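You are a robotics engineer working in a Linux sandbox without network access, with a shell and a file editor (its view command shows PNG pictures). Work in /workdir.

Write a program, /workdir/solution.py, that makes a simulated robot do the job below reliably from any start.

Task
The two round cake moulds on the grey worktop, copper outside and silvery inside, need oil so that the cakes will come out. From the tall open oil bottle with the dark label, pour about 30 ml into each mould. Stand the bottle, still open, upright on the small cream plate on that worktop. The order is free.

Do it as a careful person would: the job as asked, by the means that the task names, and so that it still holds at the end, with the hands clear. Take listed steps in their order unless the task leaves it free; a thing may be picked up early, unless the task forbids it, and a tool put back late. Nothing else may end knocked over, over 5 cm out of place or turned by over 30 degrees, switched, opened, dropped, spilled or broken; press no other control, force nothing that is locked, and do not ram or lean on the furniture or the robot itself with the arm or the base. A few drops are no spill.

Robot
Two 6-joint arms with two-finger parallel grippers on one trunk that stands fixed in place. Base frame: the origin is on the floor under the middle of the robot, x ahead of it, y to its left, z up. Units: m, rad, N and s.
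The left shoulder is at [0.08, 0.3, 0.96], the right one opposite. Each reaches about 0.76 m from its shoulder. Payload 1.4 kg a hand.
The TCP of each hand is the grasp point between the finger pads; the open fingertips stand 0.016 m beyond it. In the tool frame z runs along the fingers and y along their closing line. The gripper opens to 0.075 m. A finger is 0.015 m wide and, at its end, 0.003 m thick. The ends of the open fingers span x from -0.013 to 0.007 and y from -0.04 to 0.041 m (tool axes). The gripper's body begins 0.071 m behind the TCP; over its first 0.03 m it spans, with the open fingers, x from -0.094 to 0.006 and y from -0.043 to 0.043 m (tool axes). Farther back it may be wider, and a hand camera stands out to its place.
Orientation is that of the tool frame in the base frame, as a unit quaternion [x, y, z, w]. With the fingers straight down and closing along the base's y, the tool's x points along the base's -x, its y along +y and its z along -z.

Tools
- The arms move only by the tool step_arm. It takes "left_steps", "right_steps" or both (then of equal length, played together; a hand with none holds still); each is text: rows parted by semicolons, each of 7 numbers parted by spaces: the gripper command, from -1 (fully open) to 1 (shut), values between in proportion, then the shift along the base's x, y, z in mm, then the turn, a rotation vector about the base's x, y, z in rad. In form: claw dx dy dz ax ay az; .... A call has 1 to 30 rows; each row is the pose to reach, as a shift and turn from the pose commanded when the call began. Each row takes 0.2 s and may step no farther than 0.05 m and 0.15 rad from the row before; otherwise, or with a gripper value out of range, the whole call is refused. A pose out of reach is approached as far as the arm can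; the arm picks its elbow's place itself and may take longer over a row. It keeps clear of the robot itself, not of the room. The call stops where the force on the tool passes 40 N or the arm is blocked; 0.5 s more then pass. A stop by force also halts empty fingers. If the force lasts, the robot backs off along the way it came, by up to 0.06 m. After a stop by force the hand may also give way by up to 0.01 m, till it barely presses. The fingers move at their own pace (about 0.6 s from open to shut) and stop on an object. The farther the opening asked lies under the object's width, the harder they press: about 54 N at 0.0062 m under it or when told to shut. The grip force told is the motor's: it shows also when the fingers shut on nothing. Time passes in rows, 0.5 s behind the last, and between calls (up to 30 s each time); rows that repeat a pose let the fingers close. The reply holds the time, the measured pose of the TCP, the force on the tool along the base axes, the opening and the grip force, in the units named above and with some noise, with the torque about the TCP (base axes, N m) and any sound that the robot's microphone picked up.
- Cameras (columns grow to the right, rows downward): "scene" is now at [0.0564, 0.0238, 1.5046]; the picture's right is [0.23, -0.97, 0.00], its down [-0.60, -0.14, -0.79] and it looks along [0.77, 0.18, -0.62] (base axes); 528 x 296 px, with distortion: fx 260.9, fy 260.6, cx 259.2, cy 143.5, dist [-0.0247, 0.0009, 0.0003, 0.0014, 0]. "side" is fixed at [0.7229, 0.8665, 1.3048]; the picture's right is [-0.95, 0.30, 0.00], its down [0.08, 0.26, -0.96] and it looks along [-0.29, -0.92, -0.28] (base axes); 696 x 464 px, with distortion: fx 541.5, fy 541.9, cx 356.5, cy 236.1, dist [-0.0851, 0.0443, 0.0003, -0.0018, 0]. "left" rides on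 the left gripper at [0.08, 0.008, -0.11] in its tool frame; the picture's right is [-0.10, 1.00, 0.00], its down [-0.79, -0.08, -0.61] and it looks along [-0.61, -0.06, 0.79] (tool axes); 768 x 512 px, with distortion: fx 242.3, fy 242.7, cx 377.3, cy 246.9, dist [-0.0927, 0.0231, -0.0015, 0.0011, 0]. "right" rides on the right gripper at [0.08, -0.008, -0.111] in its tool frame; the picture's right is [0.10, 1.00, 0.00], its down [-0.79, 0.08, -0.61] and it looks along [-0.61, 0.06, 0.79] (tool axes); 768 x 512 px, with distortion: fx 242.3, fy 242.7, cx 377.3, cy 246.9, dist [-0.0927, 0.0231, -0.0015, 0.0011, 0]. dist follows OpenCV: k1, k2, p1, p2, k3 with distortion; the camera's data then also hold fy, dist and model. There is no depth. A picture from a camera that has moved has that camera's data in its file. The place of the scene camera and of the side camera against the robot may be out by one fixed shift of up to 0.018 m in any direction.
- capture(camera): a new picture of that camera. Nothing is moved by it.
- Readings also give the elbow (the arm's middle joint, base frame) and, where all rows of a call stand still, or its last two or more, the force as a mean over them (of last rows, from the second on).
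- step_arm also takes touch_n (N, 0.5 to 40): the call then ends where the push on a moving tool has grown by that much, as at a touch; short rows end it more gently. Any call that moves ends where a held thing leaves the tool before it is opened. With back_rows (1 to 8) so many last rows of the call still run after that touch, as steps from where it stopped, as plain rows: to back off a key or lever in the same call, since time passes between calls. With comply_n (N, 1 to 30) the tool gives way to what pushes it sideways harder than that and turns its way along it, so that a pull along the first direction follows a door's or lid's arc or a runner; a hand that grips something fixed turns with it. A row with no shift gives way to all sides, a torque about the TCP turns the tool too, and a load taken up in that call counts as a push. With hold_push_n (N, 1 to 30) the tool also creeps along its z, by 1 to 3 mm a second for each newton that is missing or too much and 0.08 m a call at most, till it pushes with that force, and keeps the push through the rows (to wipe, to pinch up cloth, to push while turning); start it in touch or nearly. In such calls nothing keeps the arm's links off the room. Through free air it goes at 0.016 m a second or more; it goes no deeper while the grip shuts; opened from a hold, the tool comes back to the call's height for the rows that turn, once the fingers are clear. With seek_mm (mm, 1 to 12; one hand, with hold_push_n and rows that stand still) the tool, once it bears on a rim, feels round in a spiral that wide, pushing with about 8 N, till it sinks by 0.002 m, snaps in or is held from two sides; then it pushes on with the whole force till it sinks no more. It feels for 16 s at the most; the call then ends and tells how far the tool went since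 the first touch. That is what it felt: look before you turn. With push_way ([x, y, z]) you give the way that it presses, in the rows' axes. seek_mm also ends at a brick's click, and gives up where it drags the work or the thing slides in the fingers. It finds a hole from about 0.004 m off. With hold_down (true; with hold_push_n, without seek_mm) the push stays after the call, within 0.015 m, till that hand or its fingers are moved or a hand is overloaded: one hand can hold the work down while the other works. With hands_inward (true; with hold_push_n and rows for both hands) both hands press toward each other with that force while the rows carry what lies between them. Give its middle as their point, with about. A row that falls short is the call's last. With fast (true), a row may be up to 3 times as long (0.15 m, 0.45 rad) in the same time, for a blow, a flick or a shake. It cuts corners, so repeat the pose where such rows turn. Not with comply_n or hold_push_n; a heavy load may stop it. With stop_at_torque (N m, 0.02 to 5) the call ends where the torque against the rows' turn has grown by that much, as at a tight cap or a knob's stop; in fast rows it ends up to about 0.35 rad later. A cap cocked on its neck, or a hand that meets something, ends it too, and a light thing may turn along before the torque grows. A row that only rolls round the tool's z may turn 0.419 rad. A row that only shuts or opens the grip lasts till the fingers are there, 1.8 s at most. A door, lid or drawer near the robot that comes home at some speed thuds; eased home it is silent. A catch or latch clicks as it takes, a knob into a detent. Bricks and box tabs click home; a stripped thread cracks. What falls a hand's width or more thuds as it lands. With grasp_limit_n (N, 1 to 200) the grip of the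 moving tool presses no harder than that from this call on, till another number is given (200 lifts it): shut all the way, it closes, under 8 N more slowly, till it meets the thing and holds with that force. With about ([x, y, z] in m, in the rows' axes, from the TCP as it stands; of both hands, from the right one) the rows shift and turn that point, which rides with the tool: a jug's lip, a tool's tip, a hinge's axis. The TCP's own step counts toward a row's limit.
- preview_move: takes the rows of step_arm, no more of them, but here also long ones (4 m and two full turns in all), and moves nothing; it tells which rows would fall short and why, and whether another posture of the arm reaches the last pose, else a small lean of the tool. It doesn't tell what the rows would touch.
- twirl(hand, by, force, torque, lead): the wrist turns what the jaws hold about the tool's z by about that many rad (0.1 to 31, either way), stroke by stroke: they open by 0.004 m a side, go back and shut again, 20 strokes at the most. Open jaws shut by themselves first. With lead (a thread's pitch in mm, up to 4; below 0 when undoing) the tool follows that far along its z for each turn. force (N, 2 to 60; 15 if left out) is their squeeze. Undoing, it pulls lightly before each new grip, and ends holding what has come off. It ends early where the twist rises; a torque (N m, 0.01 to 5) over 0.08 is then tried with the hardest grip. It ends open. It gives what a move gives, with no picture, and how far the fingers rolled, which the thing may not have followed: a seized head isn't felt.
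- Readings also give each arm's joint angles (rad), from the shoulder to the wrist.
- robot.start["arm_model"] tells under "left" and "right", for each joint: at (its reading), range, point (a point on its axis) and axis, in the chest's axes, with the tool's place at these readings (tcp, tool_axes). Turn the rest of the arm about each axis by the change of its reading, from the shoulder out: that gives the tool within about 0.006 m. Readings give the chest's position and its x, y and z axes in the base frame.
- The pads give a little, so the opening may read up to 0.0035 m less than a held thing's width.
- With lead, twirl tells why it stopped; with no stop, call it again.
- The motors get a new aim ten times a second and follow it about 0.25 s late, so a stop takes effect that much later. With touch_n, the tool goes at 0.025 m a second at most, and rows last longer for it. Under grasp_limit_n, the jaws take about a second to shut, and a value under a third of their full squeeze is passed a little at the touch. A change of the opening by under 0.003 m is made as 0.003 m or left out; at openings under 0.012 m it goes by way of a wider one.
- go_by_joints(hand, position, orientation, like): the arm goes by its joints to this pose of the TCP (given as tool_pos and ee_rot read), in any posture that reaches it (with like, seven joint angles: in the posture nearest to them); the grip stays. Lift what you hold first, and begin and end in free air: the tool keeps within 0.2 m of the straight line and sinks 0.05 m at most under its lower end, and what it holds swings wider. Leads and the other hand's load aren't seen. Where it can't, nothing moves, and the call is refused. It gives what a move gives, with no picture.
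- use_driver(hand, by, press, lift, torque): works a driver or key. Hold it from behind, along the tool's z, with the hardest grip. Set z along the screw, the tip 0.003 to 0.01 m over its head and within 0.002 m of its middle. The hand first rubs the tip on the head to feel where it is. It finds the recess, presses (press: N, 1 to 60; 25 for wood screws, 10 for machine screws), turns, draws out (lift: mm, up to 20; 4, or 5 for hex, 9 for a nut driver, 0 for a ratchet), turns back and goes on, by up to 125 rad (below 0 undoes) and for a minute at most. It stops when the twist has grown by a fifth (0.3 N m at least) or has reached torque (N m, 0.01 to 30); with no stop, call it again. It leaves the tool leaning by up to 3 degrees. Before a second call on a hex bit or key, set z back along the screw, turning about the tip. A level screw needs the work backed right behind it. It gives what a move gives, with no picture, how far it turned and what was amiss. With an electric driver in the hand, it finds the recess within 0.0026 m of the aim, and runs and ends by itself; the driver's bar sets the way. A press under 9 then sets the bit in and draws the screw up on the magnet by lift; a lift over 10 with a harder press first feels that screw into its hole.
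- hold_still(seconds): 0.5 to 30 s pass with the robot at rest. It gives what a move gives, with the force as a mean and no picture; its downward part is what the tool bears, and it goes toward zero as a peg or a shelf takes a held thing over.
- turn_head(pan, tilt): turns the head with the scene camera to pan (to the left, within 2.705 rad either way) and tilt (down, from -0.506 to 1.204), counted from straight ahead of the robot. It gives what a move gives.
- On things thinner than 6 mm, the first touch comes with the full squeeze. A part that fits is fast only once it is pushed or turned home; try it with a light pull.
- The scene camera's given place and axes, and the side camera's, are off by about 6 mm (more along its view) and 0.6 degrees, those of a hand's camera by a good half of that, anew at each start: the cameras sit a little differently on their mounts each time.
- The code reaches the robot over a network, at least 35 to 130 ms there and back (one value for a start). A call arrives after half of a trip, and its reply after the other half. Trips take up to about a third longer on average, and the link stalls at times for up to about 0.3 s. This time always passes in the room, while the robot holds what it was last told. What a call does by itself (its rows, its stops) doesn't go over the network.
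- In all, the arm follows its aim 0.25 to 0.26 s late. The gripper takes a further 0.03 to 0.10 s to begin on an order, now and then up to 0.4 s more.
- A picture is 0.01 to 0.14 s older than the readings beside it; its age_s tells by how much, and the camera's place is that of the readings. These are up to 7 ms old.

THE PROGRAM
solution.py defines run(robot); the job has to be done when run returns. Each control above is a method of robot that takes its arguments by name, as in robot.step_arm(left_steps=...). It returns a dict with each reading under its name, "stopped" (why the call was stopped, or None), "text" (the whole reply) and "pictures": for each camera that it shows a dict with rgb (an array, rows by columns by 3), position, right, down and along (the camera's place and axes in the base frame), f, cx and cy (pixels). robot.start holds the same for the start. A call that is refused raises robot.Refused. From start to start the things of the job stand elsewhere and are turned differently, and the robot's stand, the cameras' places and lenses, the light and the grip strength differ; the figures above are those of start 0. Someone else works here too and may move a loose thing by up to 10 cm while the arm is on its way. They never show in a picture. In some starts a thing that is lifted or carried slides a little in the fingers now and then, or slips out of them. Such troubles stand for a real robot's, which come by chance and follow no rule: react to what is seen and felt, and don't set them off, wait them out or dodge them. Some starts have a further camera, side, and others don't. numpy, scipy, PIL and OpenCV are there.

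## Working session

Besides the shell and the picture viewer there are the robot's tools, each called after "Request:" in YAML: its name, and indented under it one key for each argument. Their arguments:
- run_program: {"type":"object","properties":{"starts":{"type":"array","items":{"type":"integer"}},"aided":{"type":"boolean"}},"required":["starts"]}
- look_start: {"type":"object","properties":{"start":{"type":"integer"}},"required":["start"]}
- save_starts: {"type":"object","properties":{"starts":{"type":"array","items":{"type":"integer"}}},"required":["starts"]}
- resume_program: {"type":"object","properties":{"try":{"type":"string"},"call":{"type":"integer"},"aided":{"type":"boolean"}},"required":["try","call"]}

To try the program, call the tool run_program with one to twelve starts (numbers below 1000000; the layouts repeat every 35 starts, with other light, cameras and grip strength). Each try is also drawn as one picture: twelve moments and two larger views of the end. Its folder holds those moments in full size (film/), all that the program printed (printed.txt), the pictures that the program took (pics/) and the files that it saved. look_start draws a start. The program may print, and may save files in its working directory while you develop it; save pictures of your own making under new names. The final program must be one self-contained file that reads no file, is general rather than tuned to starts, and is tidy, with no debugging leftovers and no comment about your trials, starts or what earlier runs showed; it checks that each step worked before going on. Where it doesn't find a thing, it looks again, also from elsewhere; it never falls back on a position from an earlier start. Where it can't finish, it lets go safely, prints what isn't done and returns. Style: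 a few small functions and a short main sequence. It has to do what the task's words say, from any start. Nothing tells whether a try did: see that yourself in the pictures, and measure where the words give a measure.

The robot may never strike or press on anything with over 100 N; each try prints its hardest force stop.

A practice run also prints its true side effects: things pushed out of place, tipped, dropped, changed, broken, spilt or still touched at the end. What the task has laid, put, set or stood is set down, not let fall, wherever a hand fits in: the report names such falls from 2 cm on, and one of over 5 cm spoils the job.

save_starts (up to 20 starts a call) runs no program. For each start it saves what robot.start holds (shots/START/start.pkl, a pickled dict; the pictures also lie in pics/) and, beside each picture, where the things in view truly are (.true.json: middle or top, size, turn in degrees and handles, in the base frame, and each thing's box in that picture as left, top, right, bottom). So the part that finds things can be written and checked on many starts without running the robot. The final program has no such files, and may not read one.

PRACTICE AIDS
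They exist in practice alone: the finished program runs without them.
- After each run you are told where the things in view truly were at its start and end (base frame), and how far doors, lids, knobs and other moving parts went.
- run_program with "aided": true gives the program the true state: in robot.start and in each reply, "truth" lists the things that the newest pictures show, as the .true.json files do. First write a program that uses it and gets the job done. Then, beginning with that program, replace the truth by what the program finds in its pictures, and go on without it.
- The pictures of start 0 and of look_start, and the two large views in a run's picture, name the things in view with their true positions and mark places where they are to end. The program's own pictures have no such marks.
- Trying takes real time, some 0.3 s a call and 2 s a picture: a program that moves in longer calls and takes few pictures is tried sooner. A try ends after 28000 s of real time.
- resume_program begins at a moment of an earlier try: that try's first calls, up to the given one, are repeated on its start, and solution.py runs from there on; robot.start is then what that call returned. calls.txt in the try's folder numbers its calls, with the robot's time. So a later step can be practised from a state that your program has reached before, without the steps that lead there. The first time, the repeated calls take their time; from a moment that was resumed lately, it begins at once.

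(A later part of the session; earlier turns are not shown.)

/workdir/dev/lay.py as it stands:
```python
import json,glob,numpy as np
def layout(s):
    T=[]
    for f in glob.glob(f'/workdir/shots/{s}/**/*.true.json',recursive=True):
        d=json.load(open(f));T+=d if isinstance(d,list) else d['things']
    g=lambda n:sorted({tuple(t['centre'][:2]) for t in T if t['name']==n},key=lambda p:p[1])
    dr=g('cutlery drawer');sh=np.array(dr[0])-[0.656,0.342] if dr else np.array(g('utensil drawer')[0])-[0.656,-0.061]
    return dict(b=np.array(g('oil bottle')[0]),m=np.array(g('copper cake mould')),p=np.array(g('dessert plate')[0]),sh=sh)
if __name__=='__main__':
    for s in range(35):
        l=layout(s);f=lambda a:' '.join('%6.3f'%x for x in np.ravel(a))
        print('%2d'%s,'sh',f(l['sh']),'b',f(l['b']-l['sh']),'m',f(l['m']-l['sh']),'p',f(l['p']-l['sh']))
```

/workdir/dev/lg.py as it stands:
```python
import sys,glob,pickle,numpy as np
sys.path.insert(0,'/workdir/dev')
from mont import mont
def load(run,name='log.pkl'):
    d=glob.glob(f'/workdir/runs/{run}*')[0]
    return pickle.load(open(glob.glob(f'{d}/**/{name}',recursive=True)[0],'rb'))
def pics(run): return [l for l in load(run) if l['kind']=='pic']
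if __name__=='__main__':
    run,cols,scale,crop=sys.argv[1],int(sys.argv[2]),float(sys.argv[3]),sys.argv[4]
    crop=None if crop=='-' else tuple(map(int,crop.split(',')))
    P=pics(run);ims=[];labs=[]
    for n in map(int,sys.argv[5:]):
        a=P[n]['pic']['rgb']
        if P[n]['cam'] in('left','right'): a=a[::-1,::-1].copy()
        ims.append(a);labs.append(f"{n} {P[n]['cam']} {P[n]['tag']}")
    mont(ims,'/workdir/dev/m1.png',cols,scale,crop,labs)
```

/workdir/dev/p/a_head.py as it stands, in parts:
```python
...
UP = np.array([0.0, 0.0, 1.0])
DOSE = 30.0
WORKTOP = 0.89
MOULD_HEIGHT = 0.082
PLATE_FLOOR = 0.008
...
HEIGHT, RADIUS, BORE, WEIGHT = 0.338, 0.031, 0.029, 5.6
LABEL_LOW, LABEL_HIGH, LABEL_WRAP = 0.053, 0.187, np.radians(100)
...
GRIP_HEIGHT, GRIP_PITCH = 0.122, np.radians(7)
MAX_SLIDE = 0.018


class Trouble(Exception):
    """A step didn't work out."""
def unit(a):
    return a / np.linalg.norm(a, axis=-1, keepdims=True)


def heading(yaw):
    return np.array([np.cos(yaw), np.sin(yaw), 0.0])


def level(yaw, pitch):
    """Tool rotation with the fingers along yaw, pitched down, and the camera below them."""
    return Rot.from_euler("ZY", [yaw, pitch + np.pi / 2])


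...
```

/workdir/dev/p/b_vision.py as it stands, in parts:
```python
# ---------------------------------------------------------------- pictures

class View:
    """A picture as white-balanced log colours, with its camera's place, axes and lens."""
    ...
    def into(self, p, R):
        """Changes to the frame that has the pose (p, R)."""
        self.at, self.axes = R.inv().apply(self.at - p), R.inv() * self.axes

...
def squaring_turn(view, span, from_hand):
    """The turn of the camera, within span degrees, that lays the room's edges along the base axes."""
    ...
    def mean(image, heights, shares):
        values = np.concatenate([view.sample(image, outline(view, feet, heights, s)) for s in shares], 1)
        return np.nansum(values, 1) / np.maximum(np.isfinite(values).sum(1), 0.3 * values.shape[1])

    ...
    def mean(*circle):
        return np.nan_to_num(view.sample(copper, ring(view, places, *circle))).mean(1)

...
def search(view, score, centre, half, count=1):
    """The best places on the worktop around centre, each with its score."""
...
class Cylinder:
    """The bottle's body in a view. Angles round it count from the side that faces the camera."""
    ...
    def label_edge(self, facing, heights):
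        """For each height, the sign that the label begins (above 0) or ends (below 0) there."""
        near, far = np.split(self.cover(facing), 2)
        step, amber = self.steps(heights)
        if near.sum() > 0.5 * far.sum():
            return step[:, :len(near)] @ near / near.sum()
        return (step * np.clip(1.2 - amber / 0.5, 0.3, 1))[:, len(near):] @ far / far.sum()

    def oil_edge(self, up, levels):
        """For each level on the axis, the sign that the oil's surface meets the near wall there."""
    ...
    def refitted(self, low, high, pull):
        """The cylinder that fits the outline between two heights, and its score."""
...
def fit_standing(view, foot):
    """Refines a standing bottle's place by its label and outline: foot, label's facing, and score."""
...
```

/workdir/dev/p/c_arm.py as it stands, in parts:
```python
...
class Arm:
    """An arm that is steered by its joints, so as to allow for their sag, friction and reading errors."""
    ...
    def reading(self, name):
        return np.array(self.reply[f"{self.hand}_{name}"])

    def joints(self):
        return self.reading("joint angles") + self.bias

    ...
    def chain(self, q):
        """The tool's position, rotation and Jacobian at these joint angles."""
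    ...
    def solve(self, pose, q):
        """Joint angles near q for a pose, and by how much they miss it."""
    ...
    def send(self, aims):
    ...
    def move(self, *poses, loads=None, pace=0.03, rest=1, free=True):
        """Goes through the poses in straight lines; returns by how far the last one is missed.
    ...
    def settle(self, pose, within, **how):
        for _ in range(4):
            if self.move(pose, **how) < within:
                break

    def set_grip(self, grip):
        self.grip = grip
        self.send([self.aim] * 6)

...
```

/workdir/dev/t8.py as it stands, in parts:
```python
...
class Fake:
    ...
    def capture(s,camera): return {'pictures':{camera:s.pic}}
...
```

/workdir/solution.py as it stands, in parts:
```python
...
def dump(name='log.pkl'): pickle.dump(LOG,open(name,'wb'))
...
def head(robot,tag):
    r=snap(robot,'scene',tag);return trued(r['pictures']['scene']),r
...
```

View /workdir/dev/m1.png

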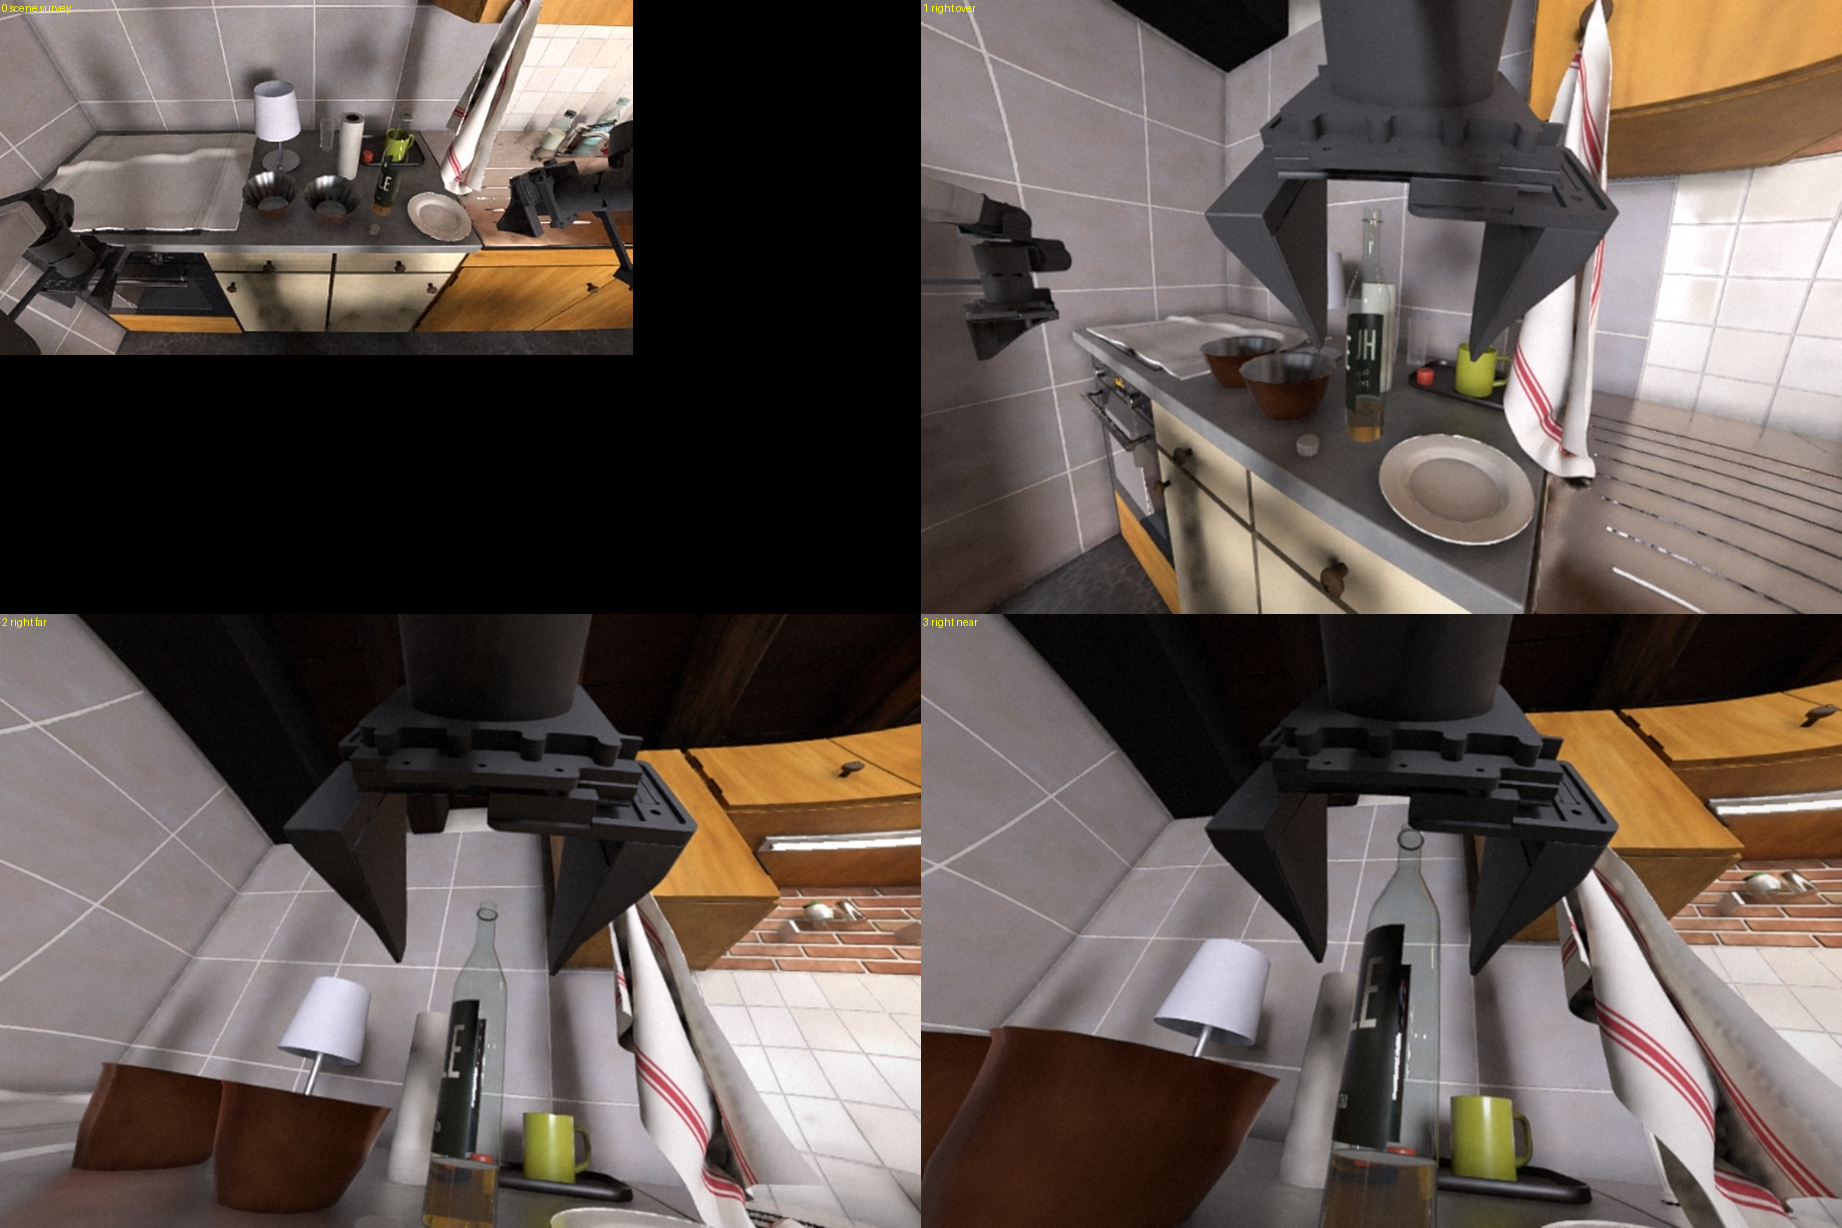

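```bash
cd /workdir/dev/p
cat > d_job.py <<'E'
class Head:
    """Finds things with the scene camera."""

    AIMS = ((0.0, 0.72), (0.2, 0.8), (-0.2, 0.65))
    KINDS = {"bottle": (bottle_score, 0.28), "mould": (mould_score, 0.6), "plate": (plate_score, 0.55)}

    def __init__(self, robot):
        self.robot, self.aim, self.turn, self.shift = robot, None, None, np.zeros(3)

    def look(self, aim):
        if aim != self.aim:
            self.robot.turn_head(pan=aim[0], tilt=aim[1])
        view = View(self.robot.capture(camera="scene")["pictures"]["scene"])
        if aim != self.aim:
            self.aim, self.turn = aim, Rot.from_rotvec(squaring_turn(view, 4, from_hand=False))
        view.at, view.axes = view.at + self.shift, self.turn * view.axes
        return view

    def find(self, kind, near=None, count=1):
        """The places of so many things of a kind: on the whole worktop, or near a former place."""
        score, least = self.KINDS[kind]
        area = ((0.67, 0.0, WORKTOP), (0.2, 0.52)) if near is None else (near, (0.11, 0.11))
        for aim in self.AIMS:
            places, scores = zip(*search(self.look(aim), score, *area, count))
            if min(scores) > least:
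                return sorted(places, key=lambda place: place[1])
        raise Trouble(f"the {kind} wasn't found")


# ---------------------------------------------------------------- the job

class Mould:
    def __init__(self, place):
        self.place = place
        self.before = None  # the oil in the bottle before this mould got any
        self.oil = 0.0

    def done(self):
        return self.oil > DOSE - 2.5


class Job:
    def __init__(self, robot):
        self.robot, self.arm, self.head = robot, Arm(robot, "right"), Head(robot)
        self.moulds, self.plate, self.bottle = [], None, None
        self.foot = self.axis = None  # the held bottle, in the tool frame
        self.facing = 0.0             # which way its label faces
        self.late = 0.0               # how much more tilt than expected the oil needs

    def clear_view(self):
        """Takes both hands out of the head's way."""
        left = Arm(self.robot, "left")
        down = left.pose()[1]
        left.move((np.array([0.31, 0.33, 0.95]), down), (np.array([0.26, 0.46, 0.97]), down))
        self.arm.move((np.array([0.31, -0.36, 0.98]), self.arm.pose()[1]))
        self.park()
        self.arm.look()

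    def park(self):
        self.arm.move((np.array([0.33, -0.4, 1.1]), level(0.4, 0.35)))

    def survey(self):
        """Finds the things with the head, and sets its camera right by a look from the hand."""
        (bottle,), (plate,) = self.head.find("bottle"), self.head.find("plate")
        moulds = self.head.find("mould", count=2)
        self.arm.move((np.array([0.38, bottle[1] - 0.03, 1.17]), level(0.1, 1.2)))
        view, shifts = self.arm.look(), []
        for place, kind in zip([plate, *moulds], ("plate", "mould", "mould")):
            (seen, score), = search(view, Head.KINDS[kind][0], place, (0.035, 0.035))
            if score > 0.5:
                shifts.append(seen - place)
        shift = np.mean(shifts, 0) if shifts else 0
        self.head.shift = self.head.shift + shift
        self.bottle, self.plate, self.moulds = bottle + shift, plate + shift, [Mould(m + shift) for m in moulds]

    def approach_yaw(self, spot):
        """A handy direction to come from that keeps the hand's camera clear of the moulds."""
        def cost(yaw):
            track = spot - np.outer(np.linspace(0.08, 0.32, 9), heading(yaw))
            gap = min(np.linalg.norm(track - mould.place, axis=1).min() for mould in self.moulds)
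            return abs(yaw - 0.6 * np.arctan2(away[1], away[0])) + 30 * max(0, 0.135 - gap)

        away = spot - self.arm.shoulder
        return min(np.arange(-0.6, 1.0, 0.05), key=cost)

    def see_bottle(self, guess):
        """The standing bottle's foot and its label's facing, as the hand sees them near guess."""
        view = self.arm.look()
        foot, facing, score = fit_standing(view, guess)
        if score < 0.6:
            (other, _), = search(view, bottle_score, guess, (0.05, 0.05))
            foot, facing, score = max((foot, facing, score), fit_standing(view, other), key=lambda fit: fit[2])
            foot, facing, score = fit_standing(view, foot)
        if score < 0.4:
            self.bottle = None
            raise Trouble("the bottle isn't where it was")
        return foot, facing

    def pick_up(self):
        if self.bottle is None:
            self.park()
            (self.bottle,) = self.head.find("bottle")
        foot, yaw = self.bottle, self.approach_yaw(self.bottle)

        def before(gap, lift=0.0):
            return foot - gap * heading(yaw) + (GRIP_HEIGHT + lift) * UP, level(yaw, GRIP_PITCH)

        for gap, lift in ((0.21, 0.02), (0.135, 0.01), (0.07, 0.003)):
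            self.arm.settle(before(gap, lift), 0.008)
            foot, self.facing = self.see_bottle(foot)
        self.arm.settle(before(0.05), 0.002)
        self.arm.settle(before(-0.002), 0.003, pace=0.012)
        self.arm.set_grip(1)
        if not 0.055 < self.arm.reading("opening") < 0.066:
            self.bottle = None
            raise Trouble("the fingers didn't close on the bottle")
        p, R = self.arm.pose()
        self.foot, self.axis = R.inv().apply(foot - p) * [1, 0, 1], unit(R.inv().apply(UP) * [1, 0, 1])
        self.bottle = foot
        self.arm.move((p, R), (p + 0.03 * UP, R), loads=[1, 1], pace=0.01)
        self.check_hold(self.arm.look())
        self.bottle = None
        self.arm.move((p * [1, 1, 0] - 0.06 * heading(yaw) + CARRY_HEIGHT * UP, self.tilted(yaw, 0)))

    def tilted(self, yaw, tilt):
        """The tool's rotation that tilts the held bottle to the left of yaw."""
        return Rot.from_euler("ZX", [yaw, -tilt]) * level(0, np.arctan2(-self.axis[2], -self.axis[0]))

    def standing(self, spot, yaw):
        """The pose that has the held bottle upright with its foot at spot."""
        return spot - self.tilted(yaw, 0).apply(self.foot), self.tilted(yaw, 0)

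    def check_hold(self, view, refit=False):
        """Sees by the label's edge how the bottle sits in the fingers now."""
        if self.arm.reading("opening") < 0.05:
            raise Trouble("the bottle has slipped from the fingers")
        view.into(*view.tool)
        body, grip = Cylinder(view, self.foot, self.axis), -self.foot @ self.axis
        if refit:
            fitted, score = body.refitted(grip - 0.09, grip - 0.008, pull=20)
            body = fitted if score > 0.15 else body
        grips = GRIP_HEIGHT + np.arange(-0.015, 0.03, 0.00005)
        edge = body.label_edge(self.facing, LABEL_LOW + grip - grips)
        found = grips[edge.argmax()] if edge.max() > 0.27 else LABEL_HIGH
        self.foot, self.axis = body.foot + (grip - found) * body.axis, body.axis
        if found > GRIP_HEIGHT + MAX_SLIDE:
            raise Trouble("the bottle has slid in the fingers")
        return Cylinder(view, self.foot, self.axis)

    def over(self, mould, tilt):
        """The hand's place and yaw for pouring: over the mould's middle, or as near it as the arm gets."""
        inward = unit((self.arm.shoulder - mould.place) * [1, 1, 0])
        for short in np.arange(0, 0.056, 0.005):
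            for yaw in (-0.15, 0.0):
                R = self.tilted(yaw, tilt)
                p = mould.place + short * inward - R.apply(self.foot + HEIGHT * self.axis)
                p[2] = POUR_HEIGHT
                if self.arm.solve((p, R), self.arm.joints())[1] < 1e-3:
                    return p, yaw
        raise Trouble("a mould is out of reach")

    def oil_left(self, mould):
        """The oil in the bottle, by two readings at different tilts that agree."""
        p, yaw = self.over(mould, np.pi / 2)
        p = p * [1, 1, 0] + CARRY_HEIGHT * UP - 0.015 * heading(yaw)
        levels, readings = np.arange(0.01, 0.1, 0.0001), []
        for tilt in np.radians([48, 40, 55, 33, 44]):
            self.arm.move((p, self.tilted(yaw, tilt)), rest=4)
            view = self.arm.look(keep=False)
            edge = self.check_hold(view, refit=True).oil_edge(view.tool[1].inv().apply(UP), levels)
            if edge.max() > 0.06:
                volume = levels[edge.argmax()] * np.pi * BORE ** 2 * 1e6
                for other in readings:
                    if abs(other - volume) < 3:
                        return (other + volume) / 2
                readings.append(volume)
        raise Trouble("the oil's level can't be read")

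    def dash(self, mould, tilt):
        """Tips the bottle over the mould for a moment; returns the tilt reached, or None if the mould has moved."""
        ready = tilt - np.radians(6)
        p, yaw = self.over(mould, ready)
        self.arm.move((p, self.tilted(yaw, ready)))
        if mould.oil == 0:
            self.arm.look()
        self.arm.settle((p, self.tilted(yaw, ready)), 0.006)
        former, (mould.place,) = mould.place, self.head.find("mould", mould.place)
        if np.linalg.norm(mould.place - former) > 0.01:
            return None
        aim = self.arm.aim.copy()
        aim[6] -= (tilt - self.tilt()) / np.cos(GRIP_PITCH)
        self.arm.send([(self.arm.aim + aim) / 2] + [aim] * DASH_ROWS)
        return self.tilt()

    def tilt(self):
        return np.arccos(self.arm.pose()[1].apply(self.axis * [1, 0, 1])[2])

    def oil(self, mould):
        """Pours dash by dash until the bottle has given the dose."""
        tilt = None
        for _ in range(14):
            left = self.oil_left(mould)
            mould.before = left if mould.before is None else mould.before
            gained, mould.oil = mould.before - left - mould.oil, mould.before - left
            if tilt is not None:
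                self.late = tilt - tilt_to_leave(left) + (np.radians(0.3) if gained < 2 else 0)
            if mould.done():
                return print(f"A mould got {mould.oil:.1f} ml.")
            share = 0.85 if mould.oil > 3 else 0.5
            tilt = self.dash(mould, tilt_to_leave(left - share * (DOSE - mould.oil)) + self.late)
        raise Trouble("the oil doesn't flow")

    def set_down(self, spot):
        """Lowers the bottle until it stands, lets go and draws the hand back."""
        yaw = self.approach_yaw(spot)
        for z in np.arange(0.008, -0.1, -0.012):
            pose = self.standing(spot + z * UP, yaw)
            self.arm.move(pose, pace=0.012, free=False)
            if self.arm.pose()[0][2] > pose[0][2] + 0.007:
                break
        for _ in range(2):
            p, R = self.arm.pose()
            self.arm.move(self.standing(p + R.apply(self.foot), yaw), loads=[0], free=False)
            self.arm.look()
        self.bottle = spot
        self.let_go()

    def let_go(self):
        self.arm.set_grip(-1)
        self.foot = self.axis = None
        p, R = self.arm.pose()
        back = -unit(R.apply([0, 0, 1]) * [1, 1, 0])
        self.arm.move((p + 0.06 * back, R), (p + 0.15 * back + 0.015 * UP, R), loads=[0, 0], pace=0.015, free=False)

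    def stand_on_plate(self):
        yaw = self.approach_yaw(self.plate)
        p, _ = self.standing(self.plate + (MOULD_HEIGHT + 0.035) * UP, yaw)
        self.arm.move((self.arm.pose()[0] * [1, 1, 0] + p[2] * UP, self.arm.pose()[1]),
                      (p - 0.14 * heading(yaw + 0.9), self.tilted(yaw, 0)))
        (self.plate,) = self.head.find("plate", self.plate)
        spot, yaw = self.plate + PLATE_FLOOR * UP, self.approach_yaw(self.plate)
        self.arm.move(self.standing(spot + 0.1 * UP, yaw), self.standing(spot + 0.04 * UP, yaw))
        self.arm.look()
        self.arm.settle(self.standing(spot + 0.025 * UP, yaw), 0.005)
        self.set_down(spot)
        self.bottle, _ = self.see_bottle(spot)
        off = np.linalg.norm((self.bottle - spot)[:2])
        if off > 0.025:
            raise Trouble("the bottle stands off the plate's middle")

    def recover(self):
        """Gets to where the bottle stands and the hand is empty."""
        if self.foot is None or self.arm.reading("opening") < 0.05:
            self.let_go()
        elif self.bottle is not None:
            self.set_down(self.bottle)
        else:
            self.stand_on_plate()

    def work(self):
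        if not self.moulds:
            self.survey()
        self.pick_up()
        for mould in self.moulds:
            if not mould.done():
                self.oil(mould)
        self.stand_on_plate()
        self.park()


def tilt_to_leave(volume):
    """About the tilt at which a dash leaves so much oil in the bottle."""
    return np.radians(93.6 + (137 - volume) / 18.5)


def run(robot):
    job = Job(robot)
    job.clear_view()
    for attempt in range(8):
        try:
            if attempt:
                job.recover()
            job.work()
            return print("Done.")
        except Trouble as trouble:
            print(f"Trouble: {trouble}.")
    print("Not done.")
E
python - <<'E'
s=open('a_head.py').read()
s=s.replace("MAX_SLIDE = 0.018\n","MAX_SLIDE = 0.018\nCARRY_HEIGHT, POUR_HEIGHT = WORKTOP + 0.24, WORKTOP + 0.19\nDASH_ROWS = 10\n")
open('a_head.py','w').write(s)
E
cat > z_dev.py <<'E'


# ================= dev hooks
import pickle, functools
np.set_printoptions(precision=1, suppress=True, linewidth=200)
LOG = []; OUT = open('trace.txt', 'w'); NOW = {'t': 0, 'truth': {}}
def T(*a): print('%6.1f' % NOW['t'], *a, file=OUT, flush=True)
class Spy:
    def __init__(s, robot): s.robot = robot; s.start = robot.start; s.Refused = robot.Refused; s.n = 0
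    def __getattr__(s, name):
        def call(**kw):
            r = getattr(s.robot, name)(**kw); s.n += 1
            NOW['t'] = r.get('time_s', NOW['t']); NOW['n'] = s.n
            for t in r.get('truth') or []:
                if t['name'] in ('oil bottle', 'dessert plate', 'copper cake mould'): NOW['truth'].setdefault(t['name'], []).append(t)
            if name == 'capture':
                NOW['pic'] = len([l for l in LOG if l['kind'] == 'pic'])
                LOG.append(dict(kind='pic', cam=kw['camera'], tag='c%d t%.0f' % (s.n, NOW['t']), pic=r['pictures'][kw['camera']], truth=r.get('truth')))
                NOW['last'] = r.get('truth') or []
            else: LOG.append(dict(kind=name, kw=kw, r={k: v for k, v in r.items() if k not in ('text', 'truth')}))
            return r
        return call
def tru(name): return [t for t in NOW.get('last', []) if name in t['name']]
def terr(p, name): return min([(p - t['centre'])[:2] * 1e3 for t in tru(name)] or [np.full(2, np.nan)], key=np.linalg.norm)
def hook(owner, name, after=None, before=None):
    f = owner[name] if isinstance(owner, dict) else getattr(owner, name)
    @functools.wraps(f)
    def g(*a, **k):
        if before: before(*a, **k)
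        r = f(*a, **k)
        if after: after(r, *a, **k)
        return r
    if isinstance(owner, dict): owner[name] = g
    else: setattr(owner, name, g)
def _sent(r, s, aims):
    p, R, _ = s.chain(s.aim); p1, R1, _ = s.chain(s.reading('joint angles'))
    NOW['lag'] = 'lag %2.0f %4.1f' % (np.linalg.norm(p - p1) * 1e3, np.degrees((R * R1.inv()).magnitude()))
    LOG[-1].update(aim=s.aim.copy(), load=s.load, bias=s.bias.copy(), trim=s.trim.copy())
def _moved(r, s, *poses, **k):
    p, R = s.pose(); q = s.solve(poses[-1], s.joints())[0]
    T('c%d' % NOW['n'], 'move', s.hand[0], s.load, '%.3f %.3f %.3f' % tuple(poses[-1][0]), 'err', (p - poses[-1][0]) * 1e3, np.degrees((R * poses[-1][1].inv()).as_rotvec()), 'dq', np.degrees(s.joints() - q)[[0, 1, 3, 4, 5, 6]], NOW['lag'], 'op %.1f' % (s.reading('opening') * 1e3))
def _looked(v, s, keep=True):
    LOG[-1].update(at=v.at.copy(), axes=v.axes.as_quat(), tool=(v.tool[0], v.tool[1].as_quat()))
    b = tru('oil bottle')
    T('c%d' % NOW['n'], 'look pic', NOW['pic'], 'bias', np.degrees(s.bias[4:]), '' if keep else np.degrees((v.tool[1] * s.pose()[1].inv()).as_rotvec()), *[(t['centre'], t['tilt'], t['foot_top_z']) for t in b])
def _held(r, s, view, refit=False): T('   hold grip %.1f z %.1f y %.1f pitch %.1f roll %.1f' % (-s.foot @ s.axis * 1e3, (s.foot - s.axis * (s.foot @ s.axis))[2] * 1e3, (s.foot - s.axis * (s.foot @ s.axis))[1] * 1e3, np.degrees(np.arctan2(-s.axis[2], -s.axis[0])), np.degrees(s.axis[1])))
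def _pre_hold(s, view, refit=False): [l for l in LOG if l['kind'] == 'pic'][-1].update(foot=s.foot.copy(), axis=s.axis.copy(), facing=s.facing, refit=refit)
def peaks(e, x, gap): k = e.argmax(); return x[k], e[k], e[np.abs(x - x[k]) > gap].max()
hook(Arm, 'send', _sent); hook(Arm, 'move', _moved); hook(Arm, 'look', _looked); hook(Job, 'check_hold', _held, _pre_hold)
hook(globals(), 'mount_error', lambda r, v: T('mount', r * 1e3))
hook(globals(), 'search', lambda r, v, f, c, h, n=1: T('   search pic', NOW['pic'], f.__name__, *['%.3f %.3f e%s %.2f' % (*p[:2], terr(p, f.__name__.split('_')[0].replace('bottle', 'oil bottle')), s) for p, s in r]))
hook(globals(), 'fit_standing', lambda r, v, g: T('   standing', (r[0] - g) * 1e3, 'e', terr(r[0], 'oil bottle'), 'z %.4f phi %.0f sc %.2f' % (r[0][2], np.degrees(r[1]), r[2])))
hook(Cylinder, 'refitted', lambda r, *a, **k: T('   refit %.2f' % r[1]))
hook(Cylinder, 'label_edge', lambda r, s, f, z: T('   label %.4f %.2f/%.2f' % peaks(r, z, 0.003)))
hook(Cylinder, 'oil_edge', lambda r, s, up, z: T('   oil %.1f %.2f/%.2f' % peaks(r, z * np.pi * BORE ** 2 * 1e6, 10)))
hook(Job, 'oil_left', lambda r, s, m: T('LEFT %.1f' % r))
hook(Job, 'dash', lambda r, s, m, t: T('c%d DASH aim %.2f got %.2f' % (NOW['n'], np.degrees(t), np.degrees(r or 0)), NOW['lag']))
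for _n in ('survey', 'pick_up', 'set_down', 'let_go', 'stand_on_plate', 'recover'): hook(Job, _n, before=lambda *a, _n=_n: T('==', _n))
_init = Trouble.__init__
Trouble.__init__ = lambda s, m: (T('TROUBLE', m), _init(s, m))[1]
_run = run
def run(robot):
    try: (experiment if 'experiment' in globals() else _run)(Spy(robot))
    finally: pickle.dump(LOG, open('log.pkl', 'wb'))
E
cat > ../mk.sh <<'E'
#!/bin/sh
cd /workdir/dev/p
cat a_head.py b_vision.py c_arm.py d_job.py > ../final.py
if [ "$1" = final ]; then cp ../final.py /workdir/solution.py; else cat ../final.py z_dev.py $1 > /workdir/solution.py; fi
cd /tmp && python -c "import ast;ast.parse(open('/workdir/solution.py').read())"
E
sh ../mk.sh; wc -l ../final.py
```

```text
732 ../final.py
```

Request:
run_program:
  starts: [10]
  aided: true

```text
start 10: the program ran to its end; ended at 129 s after 68 calls; force stops 0; side effects: none; picture: runs/012_start10/film.png
truly, at the start (base frame, m): oil bottle middle [0.577, -0.032, 1.059], turned 81.0 degrees; copper cake mould middle [0.595, 0.284, 0.931], turned -5.0 degrees; copper cake mould middle [0.57, 0.1, 0.931], turned -90.0 degrees; dessert plate middle [0.561, -0.19, 0.901], turned 83.0 degrees; cutlery drawer middle [0.656, 0.292, 0.753], slid to 0.0 (shut 0.0, open 0.359); lid middle [0.5, -0.02, 0.898], turned -90.0 degrees; utensil drawer middle [0.656, -0.111, 0.753], slid to 0.0 (shut 0.0, open 0.359); lamp button middle [0.765, 0.275, 0.908], slid to -0.0 (shut 0.0, open 0.004); oven temperature dial middle [0.479, 0.65, 0.764], turned to 0.0 degrees (shut 0.0, open 260.0); tea towel middle [0.696, -0.307, 1.126], its own corners [[0.659, -0.353, 0.891], [0.601, -0.353, 0.951], [0.693, -0.303, 1.495], [0.661, -0.241, 1.111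]], 8% lying open; battery table lamp middle [0.809, 0.275, 1.036], turned -90.0 degrees
truly, at the end (base frame, m): oil bottle middle [0.577, -0.032, 1.059], turned 81.0 degrees; copper cake mould middle [0.595, 0.284, 0.931], turned -5.0 degrees; copper cake mould middle [0.57, 0.1, 0.931], turned -90.0 degrees; dessert plate middle [0.561, -0.19, 0.901], turned 83.0 degrees; lid middle [0.5, -0.02, 0.898], turned -90.0 degrees; oven temperature dial middle [0.479, 0.65, 0.764], turned to 0.0 degrees (shut 0.0, open 260.0); utensil drawer middle [0.656, -0.111, 0.753], slid to 0.0 (shut 0.0, open 0.359); kitchen roll middle [0.75, 0.035, 1.002], turned -90.0 degrees
truly, parts that move: cutlery drawer slides from 0 (shut) to 359 (open) mm: 0 at the start, 0 to 0 on the way, 0 at the end; utensil drawer slides from 0 (shut) to 359 (open) mm: 0 at the start, 0 to 0 on the way, 0 at the end; lamp button slides from 0 (shut) to 4 (open) mm: -0 at the start, -0 to -0 on the way, -0 at the end; oven temperature dial turns from 0 (shut) to 260 (open) degrees: 0 at the start, 0 to 0 on the way, 0 at the end
Trouble: the right hand didn't get where it was sent.
Trouble: the plate wasn't found.
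Trouble: the right hand didn't get where it was sent.
Trouble: the bottle wasn't found.
Trouble: the right hand didn't get where it was sent.
Trouble: the bottle wasn't found.
Trouble: the right hand didn't get where it was sent.
Trouble: the plate wasn't found.
Not done.
```

```bash
cd /workdir; f=$(find runs/012_start10 -name trace.txt); echo $f; head -30 $f
```

```text
runs/012_start10/trace.txt
   3.2 c1 move l 0 0.260 0.460 0.970 err [-1.7 -2.9 -3.5] [-1.1  0.7  0. ] dq [-0.   0.5  0.4  0.3 -0.5 -0. ] lag  4  0.9 op 75.0
   5.6 c2 move r 0 0.310 -0.360 0.980 err [-4.7  2.  -2.9] [ 0.8  1.  -0.3] dq [-0.2 -0.   0.9  0.3 -0.5  0.2] lag  2  1.0 op 75.0
   9.5 c3 move r 0 0.330 -0.400 1.100 err [ 1.  -2.3 -0.8] [-0.1  0.1 -0.2] dq [-0.1  0.4 -0.1 -0.2  0.2 -0.1] lag  3  1.0 op 75.0
   9.5 mount [-4.5 -5.  -0.8]
   9.5 c4 look pic 0 bias [-1.7 -0.7  2.7]  ([0.577, -0.032, 1.059], 0, [0.89, 1.228])
   9.5 == survey
  11.8    search pic 1 bottle_score 0.581 -0.022 e[ 4. 10.] 0.41
  11.8    search pic 2 plate_score 0.567 -0.179 e[ 6. 11.] 0.92
  11.8    search pic 3 mould_score 0.579 0.110 e[ 9. 10.] 0.91 0.605 0.294 e[10. 10.] 0.89
  20.6 TROUBLE the right hand didn't get where it was sent
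  20.6 == recover
  20.6 == let_go
  26.2 c11 move r 0 0.314 -0.020 1.023 err [-2.7 -1.5 -0.6] [-0.4  0.3  0.3] dq [ 0.2 -0.2  0.3  0.4 -0.  -0.1] lag  4  0.9 op 75.0
  26.2 == survey
  26.2    search pic 4 bottle_score 0.619 -0.002 e[42. 30.] 0.25
  29.1    search pic 5 bottle_score 0.628 -0.020 e[51. 12.] 0.28
  32.0    search pic 6 bottle_score 0.608 0.024 e[31. 56.] 0.29
  34.8    search pic 7 plate_score 0.632 0.128 e[ 71. 318.] 0.32
  37.2    search pic 8 plate_score 0.651 -0.420 e[  90. -230.] 0.33
  39.8    search pic 9 plate_score 0.469 -0.050 e[-92. 140.] 0.34
  39.8 TROUBLE the plate wasn't found
  39.8 == recover
  39.8 == let_go
  46.5 c24 move r 0 0.165 -0.055 1.037 err [-1.3 -2.1 -1.4] [-0.5  0.5  0. ] dq [-0.1 -0.   0.2  0.4 -0.3 -0. ] lag  2  0.9 op 75.0
  46.5 == survey
  47.8    search pic 10 bottle_score 0.604 -0.020 e[27. 12.] 0.43
  47.8    search pic 11 plate_score 0.569 -0.178 e[ 8. 12.] 0.92
  47.8    search pic 12 mould_score 0.581 0.112 e[11. 12.] 0.92 0.605 0.298 e[10. 14.] 0.87
  56.3 TROUBLE the right hand didn't get where it was sent
  56.3 == recover
```

```bash
cd /workdir/dev; cat > t10.py <<'E'
exec(open('/workdir/dev/t8.py').read().split('for n in (8')[0])
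A=Arm(Fake(0),'right')
for y in (0.0,-0.3):
  for x in (0.38,0.42):
    for z in (1.1,1.14,1.18):
        print(x,y,z,[ '%.1f'%p for p in np.arange(0.7,1.5,0.1) if A.solve((np.array([x,y,z]),level(0.1,p)),A.joints())[1]<1e-3][-1:],end=' | ')
    print()
E
python t10.py
```

```text
0.38 0.0 1.1 ['0.9'] | 0.38 0.0 1.14 ['0.8'] | 0.38 0.0 1.18 [] | 
0.42 0.0 1.1 ['0.9'] | 0.42 0.0 1.14 ['0.7'] | 0.42 0.0 1.18 [] | 
0.38 -0.3 1.1 ['1.1'] | 0.38 -0.3 1.14 ['1.0'] | 0.38 -0.3 1.18 ['0.8'] | 
0.42 -0.3 1.1 ['1.1'] | 0.42 -0.3 1.14 ['1.0'] | 0.42 -0.3 1.18 ['0.8'] | 
```

```bash
cd /workdir/dev/p; python - <<'E'
s=open('d_job.py').read()
s=s.replace("np.array([0.38, bottle[1] - 0.03, 1.17]), level(0.1, 1.2)","np.array([0.39, bottle[1] - 0.07, 1.11]), level(0.2, 0.8)")
s=s.replace("""        back = -unit(R.apply([0, 0, 1]) * [1, 1, 0])
        self.arm.move(""","""        back = -unit(R.apply([0, 0, 1]) * [1, 1, 0])
        if p[0] > 0.42:
            self.arm.move(""")
open('d_job.py','w').write(s)
E
sh ../mk.sh
```

```text
(no output)
```

Request:
run_program:
  starts: [10]
  aided: true

```text
start 10: the program ran to its end; ended at 253 s after 139 calls; force stops 0; side effects: oil bottle tipped; cake mould was pushed out of place; picture: runs/013_start10/film.png
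truly, at the start (base frame, m): oil bottle middle [0.577, -0.032, 1.059], turned 81.0 degrees; copper cake mould middle [0.595, 0.284, 0.931], turned -5.0 degrees; copper cake mould middle [0.57, 0.1, 0.931], turned -90.0 degrees; dessert plate middle [0.561, -0.19, 0.901], turned 83.0 degrees; cutlery drawer middle [0.656, 0.292, 0.753], slid to 0.0 (shut 0.0, open 0.359); lid middle [0.5, -0.02, 0.898], turned -90.0 degrees; utensil drawer middle [0.656, -0.111, 0.753], slid to 0.0 (shut 0.0, open 0.359); lamp button middle [0.765, 0.275, 0.908], slid to -0.0 (shut 0.0, open 0.004); oven temperature dial middle [0.479, 0.65, 0.764], turned to 0.0 degrees (shut 0.0, open 260.0); tea towel middle [0.696, -0.307, 1.126], its own corners [[0.659, -0.353, 0.891], [0.601, -0.353, 0.951], [0.693, -0.303, 1.495], [0.661, -0.241, 1.111]], 8% lying open; battery table lamp middle [0.809, 0.275, 1.036], turned -90.0 degrees
truly, at the end (base frame, m): oil bottle middle [0.717, -0.103, 0.933], turned -89.0 degrees; copper cake mould middle [0.595, 0.284, 0.931], turned -5.0 degrees; copper cake mould middle [0.52, 0.077, 0.931], turned -68.0 degrees; dessert plate middle [0.561, -0.19, 0.901], turned 83.0 degrees; tea towel middle [0.696, -0.307, 1.126], its own corners [[0.659, -0.353, 0.891], [0.601, -0.353, 0.951], [0.693, -0.303, 1.495], [0.661, -0.241, 1.111]], 8% lying open; lid middle [0.5, -0.02, 0.898], turned -90.0 degrees; mug middle [0.866, -0.172, 0.942], turned -72.0 degrees; kitchen roll middle [0.75, 0.035, 1.002], turned -90.0 degrees; utensil drawer middle [0.656, -0.111, 0.753], slid to 0.0 (shut 0.0, open 0.359); bottle stopper middle [0.817, -0.031, 0.909], turned -81.0 degrees; dark tray middle [0.881, -0.14, 0.898], turned -90.0 degrees; oven temperature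 dial middle [0.479, 0.65, 0.764], turned to 0.0 degrees (shut 0.0, open 260.0); tall glass middle [0.93, 0.025, 0.955], turned -90.0 degrees; tall glass middle [0.9, 0.1, 0.955], turned -90.0 degrees
truly, parts that move: cutlery drawer slides from 0 (shut) to 359 (open) mm: 0 at the start, 0 to 0 on the way, 0 at the end; utensil drawer slides from 0 (shut) to 359 (open) mm: 0 at the start, 0 to 0 on the way, 0 at the end; lamp button slides from 0 (shut) to 4 (open) mm: -0 at the start, -0 to -0 on the way, -0 at the end; oven temperature dial turns from 0 (shut) to 260 (open) degrees: 0 at the start, 0 to 0 on the way, 0 at the end
A mould got 39.6 ml.
Trouble: the right hand didn't get where it was sent.
Trouble: the right hand didn't get where it was sent.
Trouble: the right hand didn't get where it was sent.
Trouble: the bottle isn't where it was.
Trouble: the bottle wasn't found.
Trouble: the bottle wasn't found.
Trouble: the bottle wasn't found.
Trouble: the bottle isn't where it was.
Not done.
```

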